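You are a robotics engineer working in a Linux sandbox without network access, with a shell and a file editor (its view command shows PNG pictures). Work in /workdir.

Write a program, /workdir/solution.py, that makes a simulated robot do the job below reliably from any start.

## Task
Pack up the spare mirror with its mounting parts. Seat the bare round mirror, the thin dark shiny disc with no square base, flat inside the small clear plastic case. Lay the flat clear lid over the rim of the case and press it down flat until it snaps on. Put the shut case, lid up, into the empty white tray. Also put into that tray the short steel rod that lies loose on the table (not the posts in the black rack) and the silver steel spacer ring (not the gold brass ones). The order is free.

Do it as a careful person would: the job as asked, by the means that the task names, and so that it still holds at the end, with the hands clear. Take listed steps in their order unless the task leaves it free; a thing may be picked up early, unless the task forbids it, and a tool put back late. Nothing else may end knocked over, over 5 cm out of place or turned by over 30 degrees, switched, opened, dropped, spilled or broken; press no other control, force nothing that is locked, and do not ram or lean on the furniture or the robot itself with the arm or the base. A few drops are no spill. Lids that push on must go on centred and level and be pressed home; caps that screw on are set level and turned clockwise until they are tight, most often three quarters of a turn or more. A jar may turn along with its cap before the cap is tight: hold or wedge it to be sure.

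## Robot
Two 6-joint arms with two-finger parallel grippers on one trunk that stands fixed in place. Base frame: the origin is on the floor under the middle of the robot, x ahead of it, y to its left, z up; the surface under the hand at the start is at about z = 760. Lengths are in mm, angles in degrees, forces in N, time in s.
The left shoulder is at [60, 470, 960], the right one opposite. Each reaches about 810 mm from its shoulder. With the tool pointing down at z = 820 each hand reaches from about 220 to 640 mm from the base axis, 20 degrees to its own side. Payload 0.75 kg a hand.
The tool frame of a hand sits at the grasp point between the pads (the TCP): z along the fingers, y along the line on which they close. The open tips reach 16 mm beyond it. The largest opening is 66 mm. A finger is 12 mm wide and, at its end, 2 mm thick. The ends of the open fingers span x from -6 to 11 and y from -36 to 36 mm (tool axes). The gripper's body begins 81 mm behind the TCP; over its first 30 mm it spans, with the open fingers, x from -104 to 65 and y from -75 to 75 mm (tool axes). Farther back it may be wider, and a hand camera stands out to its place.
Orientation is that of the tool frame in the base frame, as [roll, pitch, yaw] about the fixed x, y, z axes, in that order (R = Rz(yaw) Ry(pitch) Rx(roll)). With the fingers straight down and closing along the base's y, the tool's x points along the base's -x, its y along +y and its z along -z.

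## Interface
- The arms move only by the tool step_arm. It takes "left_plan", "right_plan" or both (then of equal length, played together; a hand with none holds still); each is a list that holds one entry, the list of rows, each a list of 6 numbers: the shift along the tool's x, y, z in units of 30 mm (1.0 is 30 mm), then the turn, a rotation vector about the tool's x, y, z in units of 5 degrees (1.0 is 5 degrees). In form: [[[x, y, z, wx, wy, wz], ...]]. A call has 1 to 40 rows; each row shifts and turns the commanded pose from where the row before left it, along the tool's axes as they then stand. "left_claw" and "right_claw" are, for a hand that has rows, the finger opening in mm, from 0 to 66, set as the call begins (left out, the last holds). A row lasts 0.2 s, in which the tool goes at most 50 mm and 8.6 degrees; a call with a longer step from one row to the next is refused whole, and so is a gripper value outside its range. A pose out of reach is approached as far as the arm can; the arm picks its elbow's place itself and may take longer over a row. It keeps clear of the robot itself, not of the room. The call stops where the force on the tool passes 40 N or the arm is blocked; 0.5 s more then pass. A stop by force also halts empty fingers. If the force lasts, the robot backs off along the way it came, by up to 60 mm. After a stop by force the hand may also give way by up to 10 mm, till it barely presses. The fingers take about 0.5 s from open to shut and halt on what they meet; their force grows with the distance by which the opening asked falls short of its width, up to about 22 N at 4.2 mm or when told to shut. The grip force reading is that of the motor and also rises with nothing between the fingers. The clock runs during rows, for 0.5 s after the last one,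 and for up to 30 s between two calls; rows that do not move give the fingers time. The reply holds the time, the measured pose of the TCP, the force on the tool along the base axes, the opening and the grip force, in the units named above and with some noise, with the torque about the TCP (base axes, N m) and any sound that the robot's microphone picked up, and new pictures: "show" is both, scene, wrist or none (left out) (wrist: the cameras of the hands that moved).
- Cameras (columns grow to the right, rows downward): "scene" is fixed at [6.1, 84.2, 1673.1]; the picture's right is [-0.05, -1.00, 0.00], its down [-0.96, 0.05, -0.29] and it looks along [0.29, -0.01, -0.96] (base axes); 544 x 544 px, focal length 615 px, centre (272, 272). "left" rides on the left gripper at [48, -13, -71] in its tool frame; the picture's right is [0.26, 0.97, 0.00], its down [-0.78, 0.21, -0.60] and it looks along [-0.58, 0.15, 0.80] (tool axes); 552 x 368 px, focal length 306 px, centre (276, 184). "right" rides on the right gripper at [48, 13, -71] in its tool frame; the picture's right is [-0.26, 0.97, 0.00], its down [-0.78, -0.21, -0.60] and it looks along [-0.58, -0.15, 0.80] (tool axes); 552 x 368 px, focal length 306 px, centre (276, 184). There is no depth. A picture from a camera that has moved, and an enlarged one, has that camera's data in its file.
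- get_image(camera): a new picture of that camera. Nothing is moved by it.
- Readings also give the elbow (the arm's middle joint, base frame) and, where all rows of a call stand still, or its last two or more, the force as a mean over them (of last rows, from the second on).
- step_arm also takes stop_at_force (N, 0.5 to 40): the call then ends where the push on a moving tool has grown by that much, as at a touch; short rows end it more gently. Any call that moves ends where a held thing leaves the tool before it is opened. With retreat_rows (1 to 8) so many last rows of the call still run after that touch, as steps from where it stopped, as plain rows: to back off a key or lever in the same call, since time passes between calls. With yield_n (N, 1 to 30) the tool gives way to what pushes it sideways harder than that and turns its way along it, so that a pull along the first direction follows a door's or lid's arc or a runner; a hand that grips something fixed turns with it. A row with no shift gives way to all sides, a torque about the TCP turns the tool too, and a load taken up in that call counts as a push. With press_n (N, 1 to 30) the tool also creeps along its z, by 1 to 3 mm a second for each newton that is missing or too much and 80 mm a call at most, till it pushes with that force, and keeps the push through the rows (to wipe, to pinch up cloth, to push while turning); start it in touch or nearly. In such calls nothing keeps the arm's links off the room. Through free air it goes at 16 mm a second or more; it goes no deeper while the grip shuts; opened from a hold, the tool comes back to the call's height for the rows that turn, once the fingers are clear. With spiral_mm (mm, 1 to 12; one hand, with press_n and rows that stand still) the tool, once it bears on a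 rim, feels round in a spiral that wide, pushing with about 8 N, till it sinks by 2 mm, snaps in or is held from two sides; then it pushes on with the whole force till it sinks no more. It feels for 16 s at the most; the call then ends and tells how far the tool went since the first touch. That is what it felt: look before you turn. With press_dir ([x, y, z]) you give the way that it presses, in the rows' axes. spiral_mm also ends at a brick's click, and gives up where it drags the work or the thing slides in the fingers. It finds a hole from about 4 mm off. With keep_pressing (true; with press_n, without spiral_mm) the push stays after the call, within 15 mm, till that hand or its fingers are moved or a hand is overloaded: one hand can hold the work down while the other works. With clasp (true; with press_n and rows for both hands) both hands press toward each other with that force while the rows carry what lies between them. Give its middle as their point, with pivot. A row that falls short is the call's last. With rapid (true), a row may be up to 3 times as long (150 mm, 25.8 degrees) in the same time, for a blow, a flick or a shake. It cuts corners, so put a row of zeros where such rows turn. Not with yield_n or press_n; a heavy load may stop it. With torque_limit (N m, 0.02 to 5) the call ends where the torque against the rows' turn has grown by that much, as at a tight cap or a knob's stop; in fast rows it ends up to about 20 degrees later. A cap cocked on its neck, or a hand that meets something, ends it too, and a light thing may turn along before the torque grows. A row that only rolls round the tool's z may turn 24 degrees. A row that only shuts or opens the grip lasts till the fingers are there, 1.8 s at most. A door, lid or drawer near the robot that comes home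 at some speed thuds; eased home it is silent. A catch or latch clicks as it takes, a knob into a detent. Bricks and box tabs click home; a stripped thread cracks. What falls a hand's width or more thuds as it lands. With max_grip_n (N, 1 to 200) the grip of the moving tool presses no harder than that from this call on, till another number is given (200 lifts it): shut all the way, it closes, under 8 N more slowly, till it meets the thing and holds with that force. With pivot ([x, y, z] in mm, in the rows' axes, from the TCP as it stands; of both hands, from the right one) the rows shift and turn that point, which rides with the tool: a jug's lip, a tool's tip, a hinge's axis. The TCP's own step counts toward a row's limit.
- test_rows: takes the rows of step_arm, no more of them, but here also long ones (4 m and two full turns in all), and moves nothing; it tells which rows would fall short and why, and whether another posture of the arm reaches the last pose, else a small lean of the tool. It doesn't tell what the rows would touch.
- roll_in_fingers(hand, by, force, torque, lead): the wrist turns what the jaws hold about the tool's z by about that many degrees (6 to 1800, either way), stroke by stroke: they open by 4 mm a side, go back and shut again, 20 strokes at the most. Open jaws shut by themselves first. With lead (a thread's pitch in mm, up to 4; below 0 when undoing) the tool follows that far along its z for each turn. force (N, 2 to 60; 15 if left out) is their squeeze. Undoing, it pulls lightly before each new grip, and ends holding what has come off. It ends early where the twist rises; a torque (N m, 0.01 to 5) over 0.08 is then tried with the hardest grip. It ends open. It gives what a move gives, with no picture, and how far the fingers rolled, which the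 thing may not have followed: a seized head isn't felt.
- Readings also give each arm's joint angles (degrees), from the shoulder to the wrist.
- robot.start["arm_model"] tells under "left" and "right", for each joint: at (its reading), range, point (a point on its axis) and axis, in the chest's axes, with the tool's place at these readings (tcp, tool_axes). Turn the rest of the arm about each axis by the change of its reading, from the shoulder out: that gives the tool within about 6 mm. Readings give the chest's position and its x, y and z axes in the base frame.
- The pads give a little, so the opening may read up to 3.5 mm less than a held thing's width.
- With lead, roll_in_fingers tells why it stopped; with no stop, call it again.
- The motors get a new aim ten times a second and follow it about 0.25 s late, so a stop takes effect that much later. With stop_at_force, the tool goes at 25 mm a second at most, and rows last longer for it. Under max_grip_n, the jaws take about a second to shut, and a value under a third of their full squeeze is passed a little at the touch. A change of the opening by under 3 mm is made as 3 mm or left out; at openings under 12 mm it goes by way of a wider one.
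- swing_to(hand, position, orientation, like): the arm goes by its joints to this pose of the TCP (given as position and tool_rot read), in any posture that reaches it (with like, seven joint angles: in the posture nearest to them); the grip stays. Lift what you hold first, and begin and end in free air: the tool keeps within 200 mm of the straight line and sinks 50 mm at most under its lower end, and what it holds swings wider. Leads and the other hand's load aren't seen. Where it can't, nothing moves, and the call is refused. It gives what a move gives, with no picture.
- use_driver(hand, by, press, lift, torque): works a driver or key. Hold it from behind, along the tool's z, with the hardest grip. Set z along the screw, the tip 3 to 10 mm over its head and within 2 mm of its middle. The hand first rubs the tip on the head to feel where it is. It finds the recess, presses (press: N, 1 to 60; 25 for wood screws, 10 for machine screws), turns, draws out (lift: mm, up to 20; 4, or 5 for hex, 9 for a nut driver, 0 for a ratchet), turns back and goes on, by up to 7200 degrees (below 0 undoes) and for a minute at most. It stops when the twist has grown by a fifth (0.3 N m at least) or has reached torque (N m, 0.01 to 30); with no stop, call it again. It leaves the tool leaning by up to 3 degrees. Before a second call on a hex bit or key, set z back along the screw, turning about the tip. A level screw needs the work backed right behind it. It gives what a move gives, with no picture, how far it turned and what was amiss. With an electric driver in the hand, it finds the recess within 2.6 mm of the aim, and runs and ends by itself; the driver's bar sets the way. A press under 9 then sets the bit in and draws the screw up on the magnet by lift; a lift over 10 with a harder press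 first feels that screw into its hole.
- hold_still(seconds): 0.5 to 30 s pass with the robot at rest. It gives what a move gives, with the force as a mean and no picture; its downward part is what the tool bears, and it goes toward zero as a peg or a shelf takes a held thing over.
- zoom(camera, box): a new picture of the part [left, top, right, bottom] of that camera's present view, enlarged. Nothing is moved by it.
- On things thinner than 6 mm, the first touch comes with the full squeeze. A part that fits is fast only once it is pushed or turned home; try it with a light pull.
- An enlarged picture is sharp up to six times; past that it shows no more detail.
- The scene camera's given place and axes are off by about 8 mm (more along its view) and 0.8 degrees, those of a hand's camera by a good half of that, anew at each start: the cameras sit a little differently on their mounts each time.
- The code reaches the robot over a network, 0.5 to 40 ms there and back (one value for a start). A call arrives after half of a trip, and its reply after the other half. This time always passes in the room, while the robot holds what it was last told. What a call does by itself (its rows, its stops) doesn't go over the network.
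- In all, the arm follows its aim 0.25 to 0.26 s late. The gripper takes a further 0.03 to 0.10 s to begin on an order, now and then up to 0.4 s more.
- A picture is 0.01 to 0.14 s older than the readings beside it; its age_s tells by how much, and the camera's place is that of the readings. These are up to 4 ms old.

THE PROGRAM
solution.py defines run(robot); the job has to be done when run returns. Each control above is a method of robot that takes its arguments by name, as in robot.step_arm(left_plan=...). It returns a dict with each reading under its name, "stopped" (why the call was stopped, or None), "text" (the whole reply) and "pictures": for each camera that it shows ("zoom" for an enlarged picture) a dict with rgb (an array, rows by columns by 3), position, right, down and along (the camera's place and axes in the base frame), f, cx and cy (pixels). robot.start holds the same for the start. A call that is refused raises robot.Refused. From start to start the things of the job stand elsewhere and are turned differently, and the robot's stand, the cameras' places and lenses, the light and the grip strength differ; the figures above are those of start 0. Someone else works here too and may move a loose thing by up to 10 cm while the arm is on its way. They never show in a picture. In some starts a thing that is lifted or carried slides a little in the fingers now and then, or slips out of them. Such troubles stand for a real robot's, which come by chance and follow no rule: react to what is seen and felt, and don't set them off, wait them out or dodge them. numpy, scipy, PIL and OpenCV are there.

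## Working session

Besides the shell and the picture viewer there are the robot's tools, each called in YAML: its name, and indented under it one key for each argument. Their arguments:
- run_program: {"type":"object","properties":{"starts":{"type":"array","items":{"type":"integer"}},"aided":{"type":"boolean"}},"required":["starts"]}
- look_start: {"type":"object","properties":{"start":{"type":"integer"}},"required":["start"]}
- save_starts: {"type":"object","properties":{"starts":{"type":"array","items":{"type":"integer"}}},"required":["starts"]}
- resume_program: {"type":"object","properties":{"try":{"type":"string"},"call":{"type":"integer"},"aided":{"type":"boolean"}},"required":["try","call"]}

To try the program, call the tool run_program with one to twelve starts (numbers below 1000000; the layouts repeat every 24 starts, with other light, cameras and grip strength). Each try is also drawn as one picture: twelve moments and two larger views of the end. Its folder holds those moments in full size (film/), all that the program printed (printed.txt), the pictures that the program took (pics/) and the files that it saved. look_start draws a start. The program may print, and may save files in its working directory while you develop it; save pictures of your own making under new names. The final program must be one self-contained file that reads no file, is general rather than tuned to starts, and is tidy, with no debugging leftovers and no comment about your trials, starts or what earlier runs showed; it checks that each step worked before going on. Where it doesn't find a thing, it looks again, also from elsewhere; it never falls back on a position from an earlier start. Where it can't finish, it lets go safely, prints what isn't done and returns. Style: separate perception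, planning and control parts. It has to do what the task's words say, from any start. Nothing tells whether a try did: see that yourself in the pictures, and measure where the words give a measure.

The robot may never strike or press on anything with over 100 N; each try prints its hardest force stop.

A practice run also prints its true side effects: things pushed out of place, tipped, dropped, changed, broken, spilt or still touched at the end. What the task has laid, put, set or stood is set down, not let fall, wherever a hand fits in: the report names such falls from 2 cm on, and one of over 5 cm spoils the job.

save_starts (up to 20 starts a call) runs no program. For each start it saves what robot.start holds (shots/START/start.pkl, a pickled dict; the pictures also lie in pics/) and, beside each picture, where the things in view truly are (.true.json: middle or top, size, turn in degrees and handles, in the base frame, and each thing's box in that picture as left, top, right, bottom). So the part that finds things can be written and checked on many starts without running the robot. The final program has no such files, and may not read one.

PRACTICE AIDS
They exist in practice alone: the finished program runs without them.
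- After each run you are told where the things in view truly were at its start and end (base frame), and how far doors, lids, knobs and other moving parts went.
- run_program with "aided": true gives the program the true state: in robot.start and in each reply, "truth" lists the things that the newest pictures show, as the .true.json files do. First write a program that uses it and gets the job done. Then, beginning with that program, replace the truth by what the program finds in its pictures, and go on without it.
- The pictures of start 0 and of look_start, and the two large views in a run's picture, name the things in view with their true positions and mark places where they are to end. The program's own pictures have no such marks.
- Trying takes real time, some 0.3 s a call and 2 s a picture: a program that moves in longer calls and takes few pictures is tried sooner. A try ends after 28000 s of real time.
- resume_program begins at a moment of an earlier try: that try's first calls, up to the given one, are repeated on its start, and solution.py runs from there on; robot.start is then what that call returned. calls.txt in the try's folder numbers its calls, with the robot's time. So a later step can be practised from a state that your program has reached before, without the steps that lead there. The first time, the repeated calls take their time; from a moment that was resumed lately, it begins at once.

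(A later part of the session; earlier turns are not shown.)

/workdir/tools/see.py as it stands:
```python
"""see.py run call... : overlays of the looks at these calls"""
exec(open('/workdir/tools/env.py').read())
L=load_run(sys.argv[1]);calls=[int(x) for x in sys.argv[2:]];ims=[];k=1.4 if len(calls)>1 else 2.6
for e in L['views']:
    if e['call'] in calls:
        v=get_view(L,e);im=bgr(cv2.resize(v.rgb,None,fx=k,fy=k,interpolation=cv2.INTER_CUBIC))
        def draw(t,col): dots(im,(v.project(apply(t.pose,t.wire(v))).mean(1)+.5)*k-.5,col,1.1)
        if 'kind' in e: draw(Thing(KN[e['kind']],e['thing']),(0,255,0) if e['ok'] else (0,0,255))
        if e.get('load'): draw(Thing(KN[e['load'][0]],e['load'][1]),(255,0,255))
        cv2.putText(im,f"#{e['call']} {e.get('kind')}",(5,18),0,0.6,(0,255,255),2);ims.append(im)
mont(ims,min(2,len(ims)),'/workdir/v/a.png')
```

View /workdir/v/a.png

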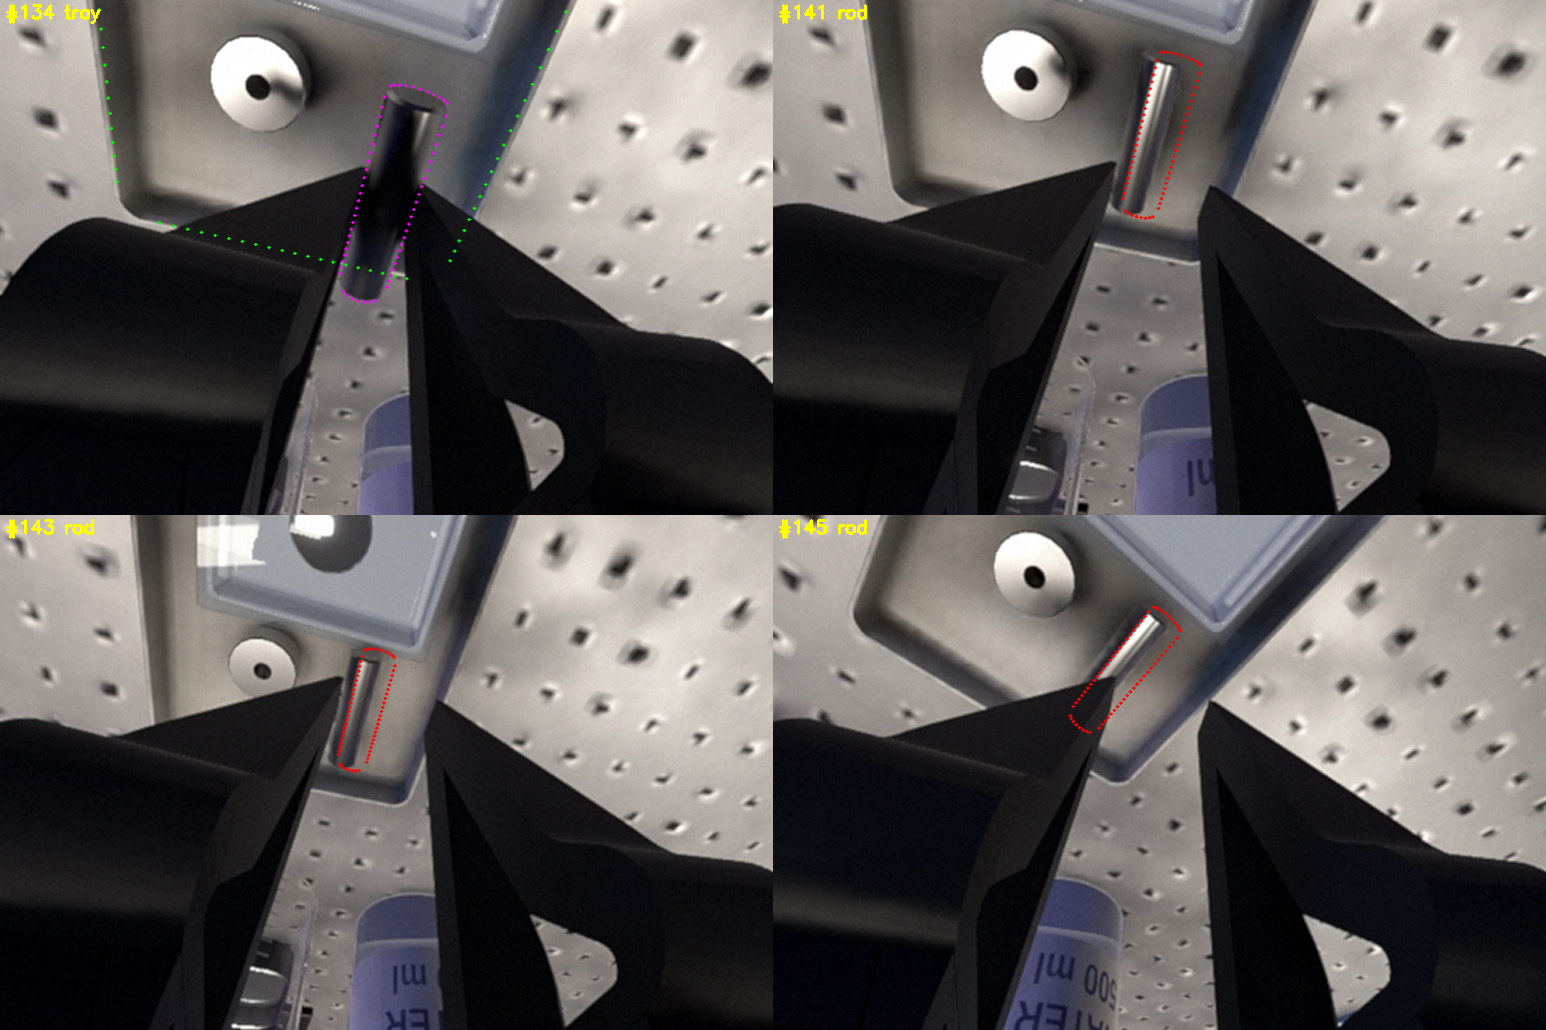

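```bash
cd /workdir; python3 tools/see.py 013_start3 99 101 103 168 205 60
```

```text
(no output)
```

View /workdir/v/a.png

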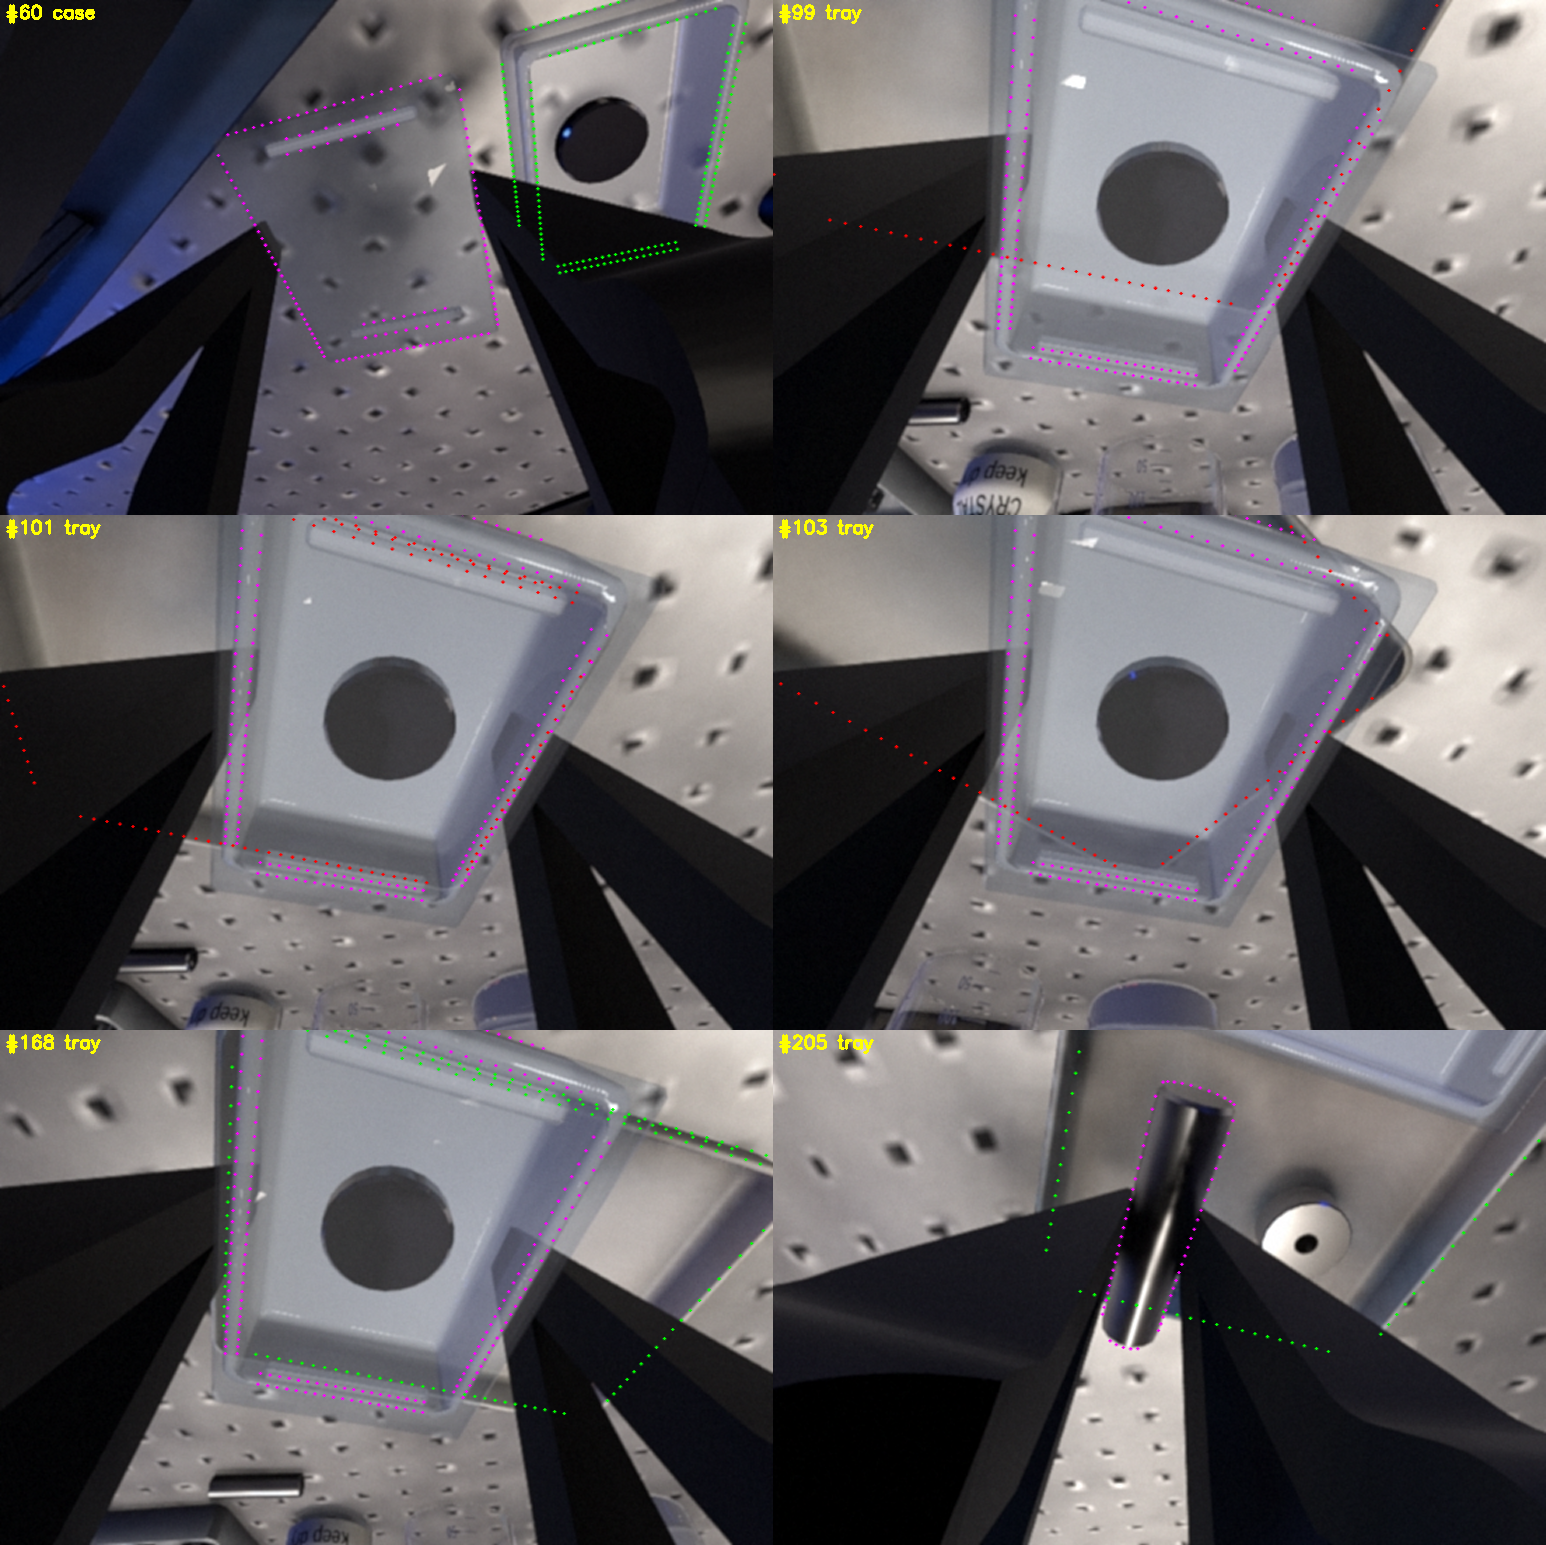

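```bash
cd /workdir; ls; wc -l src/*.py exp/dev.py tools/*; cat tools/build.sh; cat src/p0_head.py src/p1_view.py src/p2_board.py
```

```text
__pycache__
exp
pics
runs
shots
solution.py
src
start0
tools
v
   78 src/p0_head.py
  132 src/p1_view.py
  137 src/p2_board.py
  105 src/p3_edges.py
  359 src/p4_things.py
  174 src/p5_hand.py
  205 src/p6_plan.py
  172 src/p7_arm.py
  361 src/p8_job.py
   53 exp/dev.py
    3 tools/build.sh
   46 tools/env.py
   13 tools/mont.py
   16 tools/plot.py
   11 tools/see.py
   14 tools/summ.py
 1879 total
#!/bin/bash
# build.sh extra.py...: solution.py = src + extras
cd /workdir; cat src/p*.py "$@" > solution.py; python3 -m py_compile solution.py && wc -l solution.py
"""Pack the spare mirror in its case and put case, rod and spacer ring into the tray.

Lengths are in mm and angles in radians unless a name or comment says otherwise.
"""
import itertools
from dataclasses import dataclass, replace

import cv2
import numpy as np
from scipy import ndimage
from scipy.spatial import cKDTree
from scipy.spatial.transform import Rotation

TABLE = 760.0
HOLE_PITCH = 25.0
TILE = 290.0  # stretch of table in one enlargement
DEG = np.pi / 180


# --------------------------------------------------------------------------------------
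# Geometry
# --------------------------------------------------------------------------------------

def rot(vector):
    return Rotation.from_rotvec(vector).as_matrix()


def rotvec(matrix):
    return Rotation.from_matrix(matrix).as_rotvec()


def rot_z(angle):
    c, s = np.cos(angle), np.sin(angle)
    return np.array([[c, -s, 0], [s, c, 0], [0, 0, 1.0]])


def pose(rotation, position):
    out = np.eye(4)
    out[:3, :3], out[:3, 3] = rotation, position
    return out


def inverse(p):
    return pose(p[:3, :3].T, -p[:3, :3].T @ p[:3, 3])


def apply(p, points):
    return np.asarray(points, float) @ p[:3, :3].T + p[:3, 3]


def nudged(p, twist):
    """The pose shifted by twist[:3] and turned in place by twist[3:], both in outer axes."""
    return pose(rot(twist[3:]) @ p[:3, :3], p[:3, 3] + twist[:3])


def twist_between(a, b):
    return np.r_[b[:3, 3] - a[:3, 3], rotvec(b[:3, :3] @ a[:3, :3].T)]


def heading(p):
    return np.arctan2(p[..., 1, 0], p[..., 0, 0])


def raised(p, height):
    return nudged(p, np.array([0, 0, height, 0, 0, 0.0]))


def wrap(angle, period=2 * np.pi):
    return (angle + period / 2) % period - period / 2


def at_height(xy, z):
    xy = np.asarray(xy, float)
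    return np.concatenate([xy, np.full(xy.shape[:-1] + (1,), float(z))], -1)


class Trouble(Exception):
    """A step did not work out as planned."""


# --------------------------------------------------------------------------------------
# Perception: pictures and the hole grid of the table
# --------------------------------------------------------------------------------------

class View:
    """A picture with its camera. `pose` has the picture's right, down and along as axes."""

    def __init__(self, picture):
        axes = np.column_stack([picture["right"], picture["down"], picture["along"]])
        self.pose = pose(Rotation.from_matrix(axes).as_matrix(), picture["position"])
        self.f = float(picture["f"])
        self.centre = np.array([picture["cx"], picture["cy"]]) - 0.5
        self.rgb = np.asarray(picture["rgb"], np.float32)
        self.tone = np.log(self.rgb + 25)
        self.valid = np.ones(self.rgb.shape[:2], np.uint8)

    @property
    def eye(self):
        return self.pose[:3, 3]

    def project(self, points, camera=None):
        local = apply(inverse(self.pose if camera is None else camera), points)
        return self.centre + self.f * local[..., :2] / np.maximum(local[..., 2:], 1.0)

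    def on_plane(self, pixels, z, camera=None):
        camera = self.pose if camera is None else camera
        rays = at_height((np.asarray(pixels, float) - self.centre) / self.f, 1) @ camera[:3, :3].T
        return camera[:2, 3] + rays[..., :2] * (z - camera[2, 3]) / np.minimum(rays[..., 2:], -1e-3)

    def pixels_per_mm(self, point):
        return self.f / np.maximum((np.asarray(point) - self.eye) @ self.pose[:3, 2], 1.0)

    def shows(self, pixels, margin=2):
        rows, cols = self.valid.shape
        u, v = np.rint(pixels[..., 0]).astype(int), np.rint(pixels[..., 1]).astype(int)
        inside = (u >= margin) & (v >= margin) & (u < cols - margin) & (v < rows - margin)
        return inside & (self.valid[np.clip(v, 0, rows - 1), np.clip(u, 0, cols - 1)] > 0)

    def flatten(self, grid, z):
        """The picture as seen from straight above on the level z, and where it is valid."""
        pixels = self.project(at_height(grid.points(), z)).astype(np.float32)
        image = cv2.remap(self.rgb, pixels, None, cv2.INTER_LINEAR, borderMode=cv2.BORDER_REPLICATE)
        return image, self.shows(pixels)


class Grid:
    """A raster over the table: rows run along x, columns along y."""

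    def __init__(self, low, high, step):
        self.low, self.step = np.array(low, float), step
        self.shape = tuple(np.ceil((np.array(high) - self.low) / step).astype(int))

    def points(self):
        return self.place(np.moveaxis(np.indices(self.shape), 0, -1))

    def place(self, index):
        return self.low + self.step * np.asarray(index, float)

    def index(self, xy):
        return (np.asarray(xy, float) - self.low) / self.step


def blur(image, sigma):
    return cv2.GaussianBlur(image, (0, 0), sigma)


def disc(radius):
    size = 2 * int(round(radius)) + 1
    return cv2.getStructuringElement(cv2.MORPH_ELLIPSE, (size, size))


def find_holes(view, grid):
    """Pixels and looks (small patches) of the tapped holes that a view shows on the grid."""
    image, valid = view.flatten(grid, TABLE)
    grey = blur(np.log(image[..., :2].mean(2) + 8), 0.7 / grid.step)
    bright = cv2.morphologyEx(grey, cv2.MORPH_CLOSE, disc(7 / grid.step))
    depth = bright - grey
    smooth = blur(depth, 1.5 / grid.step)
    reach = int(round(6 / grid.step))
    usable = cv2.erode(valid.astype(np.uint8), disc(reach + 1), borderValue=0) > 0
    peaks = (smooth == cv2.dilate(smooth, disc(9 / grid.step))) & (smooth > 0.18)
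    offsets = np.moveaxis(np.indices((2 * reach + 1,) * 2), 0, -1) - reach
    places = []
    for i, j in np.argwhere(peaks & usable & (bright > np.log(40))):
        patch = depth[i - reach:i + reach + 1, j - reach:j + reach + 1]
        weight = np.maximum(patch - 0.55 * smooth[i, j], 0)
        middle = np.tensordot(weight, offsets, 2) / weight.sum()
        area = np.count_nonzero(weight) * grid.step ** 2
        if area < 85 and np.abs(middle).max() * grid.step < 2:
            places.append(grid.place(middle + (i, j)))
    places = np.reshape(places, (-1, 2))
    around = Grid((-4.5, -4.5), (4.6, 4.6), 1.5).points().reshape(-1, 2)
    looks = ndimage.map_coordinates(depth, grid.index(places[:, None] + around).T, order=1).T
    return view.project(at_height(places, TABLE)), looks / (looks.mean(1, keepdims=True) + 0.15)


def photograph(robot, places, camera=None):
    """A scene view that is pieced together from enlargements over these places of the table."""
    whole = robot.get_image(camera="scene")["pictures"]["scene"]
    view = View(whole)
    view.pose = view.pose if camera is None else camera
    rows, cols = view.valid.shape
    points = at_height(places, TABLE + 10)
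    side = int(min(rows, cols, TILE * np.median(view.pixels_per_mm(points))))
    scale = cols / side
    rgb = cv2.resize(view.rgb, None, fx=scale, fy=scale, interpolation=cv2.INTER_CUBIC)
    centre = scale * np.array([whole["cx"], whole["cy"]])
    pixels = view.project(points)
    pixels = pixels[view.shows(pixels, 4)]
    corners = np.stack(np.meshgrid(np.linspace(0, cols - side, 40), np.linspace(0, rows - side, 40)),
                       -1).reshape(-1, 2).astype(int)
    while len(pixels):
        spare = side / 2 - 2 - np.abs(pixels - corners[:, None] - side / 2).max(2)
        outermost = np.linalg.norm(pixels - pixels.mean(0), axis=1).argmax()
        gain = ((spare >= 0) * (1 + 0.01 * np.sqrt(np.abs(spare)))).sum(1)
        best = (gain * (spare[:, outermost] >= 0)).argmax()
        left, top = (int(x) for x in corners[best])
        tile = robot.zoom(camera="scene", box=[left, top, left + side, top + side])["pictures"]["zoom"]
        ratio = scale * whole["f"] / tile["f"]
        shift = centre - 0.5 - ratio * (np.array([tile["cx"], tile["cy"]]) - 0.5)
        matrix, size = np.column_stack([ratio * np.eye(2), shift]), rgb.shape[1::-1]
        inner = np.pad(np.ones(np.subtract(tile["rgb"].shape[:2], 10), np.float32), 5)
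        share = blur(cv2.warpAffine(inner, matrix, size), 1.5)[..., None]
        rgb += share * (cv2.warpAffine(np.float32(tile["rgb"]), matrix, size, flags=cv2.INTER_CUBIC,
                                       borderMode=cv2.BORDER_REPLICATE) - rgb)
        pixels = pixels[(spare[best] < 0) & (np.arange(len(pixels)) != outermost)]
    sharp = View({**whole, "rgb": np.clip(rgb, 0, 255), "f": scale * whole["f"],
                  "cx": centre[0], "cy": centre[1]})
    sharp.pose = view.pose
    return sharp


def gauss_newton(residuals, start, steps, rounds=3):
    """Least squares with numeric derivatives. Returns the solution and its covariance."""
    x = np.array(start, float)
    for _ in range(rounds):
        r = residuals(x)
        jac = np.column_stack([(residuals(x + d) - r) / d.sum() for d in np.diag(steps)])
        cov = np.linalg.inv(jac.T @ jac)
        x -= cov @ (jac.T @ r)
    return x, cov


TWIST_STEPS = np.r_[[1e-2] * 3, [1e-4] * 3]


class Board:
    """The table's hole grid, mapped by the scene camera; it locates the hand cameras."""

    def __init__(self, views, grid):
        """Maps the holes, and corrects the given views, which all share one camera."""
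        found = [find_holes(view, grid) for view in views]
        seen = np.vstack([view.on_plane(pixels, TABLE) for view, (pixels, _) in zip(views, found)])
        looks = np.vstack([look for _, look in found])
        if len(seen) < 40:
            raise Trouble("the scene camera does not show the table's holes")
        links = seen[cKDTree(seen).query_pairs(1.1 * HOLE_PITCH, output_type="ndarray")]
        links = (links[:, 0] - links[:, 1]) @ [1, 1j]
        turn = np.angle((links[np.abs(links) > 0.9 * HOLE_PITCH] ** 4).sum()) / 4
        self.axes, self.origin = HOLE_PITCH * rot_z(turn)[:2, :2], np.zeros(2)
        self.holes, self.no_look = {}, np.full(looks.shape[1], np.nan)
        middle = np.median(seen, 0)
        self.origin = self._phase(seen[np.linalg.norm(seen - middle, axis=1) < 90])
        first, pixels = views[0], views[0].project(at_height(seen, TABLE))
        camera, good, _ = self._fit(first, pixels, first.pose, middle, (90, 160, 260, 700, 700))
        drift = (first.on_plane(pixels[good], TABLE, camera) - seen[good]).mean(0)
        shift = 0.3 * drift + 0.7 * (camera[:2, 3] - first.eye[:2])
        self.origin = self.origin - shift
        self.scene_pose = nudged(camera, np.r_[-shift, 0, 0, 0, 0])
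        places = first.on_plane(pixels[good], TABLE, self.scene_pose)
        for view in views:
            view.pose = self.scene_pose
        groups = {}
        for node, place, look in zip(self._nodes(places), places, looks[good]):
            groups.setdefault(tuple(node), []).append([*place, *look])
        self.holes = {node: np.mean(group, 0) for node, group in groups.items()}

    def _lattice(self, places):
        return (places - self.origin) @ self.axes / HOLE_PITCH ** 2

    def _nodes(self, places):
        return np.rint(self._lattice(places)).astype(int)

    def _phase(self, places):
        """The common offset of these places from the grid."""
        turns = np.exp(2j * np.pi * self._lattice(places)).sum(0)
        return self.axes @ (np.angle(turns) / (2 * np.pi))

    def _mapped(self, places):
        """Place and look of the hole nearest to each place; the look is NaN if unmapped."""
        return np.array([self.holes[node] if node in self.holes
                         else np.r_[self.origin + self.axes @ node, self.no_look]
                         for node in map(tuple, self._nodes(places))])

    def _fit(self, view, pixels, camera, seed, radii):
        """Fits the camera to the holes, growing outward from the seed."""
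        start, good, spread = camera, np.zeros(len(pixels), bool), np.full(6, np.inf)
        prior = np.r_[[8.0] * 3, [4 * DEG] * 3]
        twist = np.zeros(6)
        for k, radius in enumerate(radii):
            places = view.on_plane(pixels, TABLE, camera)
            mapped = self._mapped(places)
            miss = np.linalg.norm(places - mapped[:, :2], axis=1)
            last = k >= len(radii) - 2
            good = (np.linalg.norm(places - seed, axis=1) < radius) & (miss < (3 if last else 6))
            if good.sum() < 3:
                break
            slant = np.linalg.norm(at_height(places, TABLE) - camera[:3, 3], axis=1)
            sigma = np.hypot(np.where(np.isnan(mapped[:, 2]), 0.9, 0.25),
                             0.3 * slant ** 2 / (view.f * (camera[2, 3] - TABLE)))
            sigma = np.hypot(sigma, miss * (0.6 if last else 0.3))[good, None]

            def residuals(x):
                seen = view.on_plane(pixels[good], TABLE, nudged(start, x))
                return np.r_[((seen - mapped[good, :2]) / sigma).ravel(), x / prior]

            twist, cov = gauss_newton(residuals, twist, TWIST_STEPS, 2)
            camera, spread = nudged(start, twist), np.sqrt(np.diag(cov))
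        return camera, good, spread

    def locate(self, view, doubt):
        """Corrects a hand view's pose, whose place is good to about `doubt`. True on success."""
        ahead = view.pose[:2, 2] / np.linalg.norm(view.pose[:2, 2])
        height = view.eye[2] - TABLE
        middle, half = view.eye[:2] + 0.9 * height * ahead, 60 + 1.1 * height
        pixels, looks = find_holes(view, Grid(middle - half, middle + half, 0.75))
        if len(pixels) < 8:
            return False
        seen = view.on_plane(pixels, TABLE)
        fits = []
        for forward, side in ((0.4, 0), (0.9, 0), (0.3, -0.5), (0.3, 0.5)):
            spot = view.eye[:2] + height * (forward * ahead + side * ahead[::-1] * (-1, 1))
            near = seen[np.argsort(np.linalg.norm(seen - spot, axis=1))[:9]]
            camera = nudged(view.pose, np.r_[-self._phase(near), 0, 0, 0, 0])
            fits.append(self._fit(view, pixels, camera, near.mean(0), (50, 80, 120, 200, 400)))
            if fits[-1][1].mean() > 0.75:
                break
        camera, good, _ = max(fits, key=lambda fit: fit[1].sum())
        if good.sum() < max(8, 0.4 * len(good)):
            return False
        camera = self._right_cell(view, pixels[good], looks[good], camera, doubt)
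        camera, good, spread = self._fit(view, pixels, camera, middle, (400, 400, 400))
        twist = twist_between(view.pose, camera)
        view.info = (len(good), int(good.sum()), spread, np.median(np.linalg.norm(view.on_plane(pixels[good], TABLE, camera) - self._mapped(view.on_plane(pixels[good], TABLE, camera))[:, :2], axis=1)), pixels, good)  # DEV
        if (good.sum() < 8 or spread[3:].max() > 0.6 * DEG or np.linalg.norm(twist[3:]) > 12 * DEG
                or np.linalg.norm(twist[:3]) > 4 * doubt):
            return False
        view.pose = camera
        return True

    def _right_cell(self, view, pixels, looks, camera, doubt):
        """Of the poses that differ by whole pitches, the one whose holes look as mapped."""
        places = view.on_plane(pixels, TABLE, camera)
        best, best_score = camera, -np.inf
        for cell in itertools.product((-2, -1, 0, 1, 2), repeat=2):
            shift = self.axes @ cell
            mapped = self._mapped(places + shift)[:, 2:]
            known = ~np.isnan(mapped[:, 0])
            score = -0.5 * np.sum((camera[:2, 3] + shift - view.eye[:2]) ** 2) / doubt ** 2
            if known.sum() >= 8:
                a, b = (x[known] - x[known].mean(0) for x in (mapped, looks))
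                likeness = np.corrcoef(a.ravel(), b.ravel())[0, 1]
                score += min(known.sum(), 40) * max(likeness, 0) ** 2
                view.like = sorted(getattr(view, "like", []) + [round(float(likeness), 2)])[-3:]  # DEV
            if score > best_score:
                best, best_score = nudged(camera, np.r_[shift, 0, 0, 0, 0]), score
        return best
```

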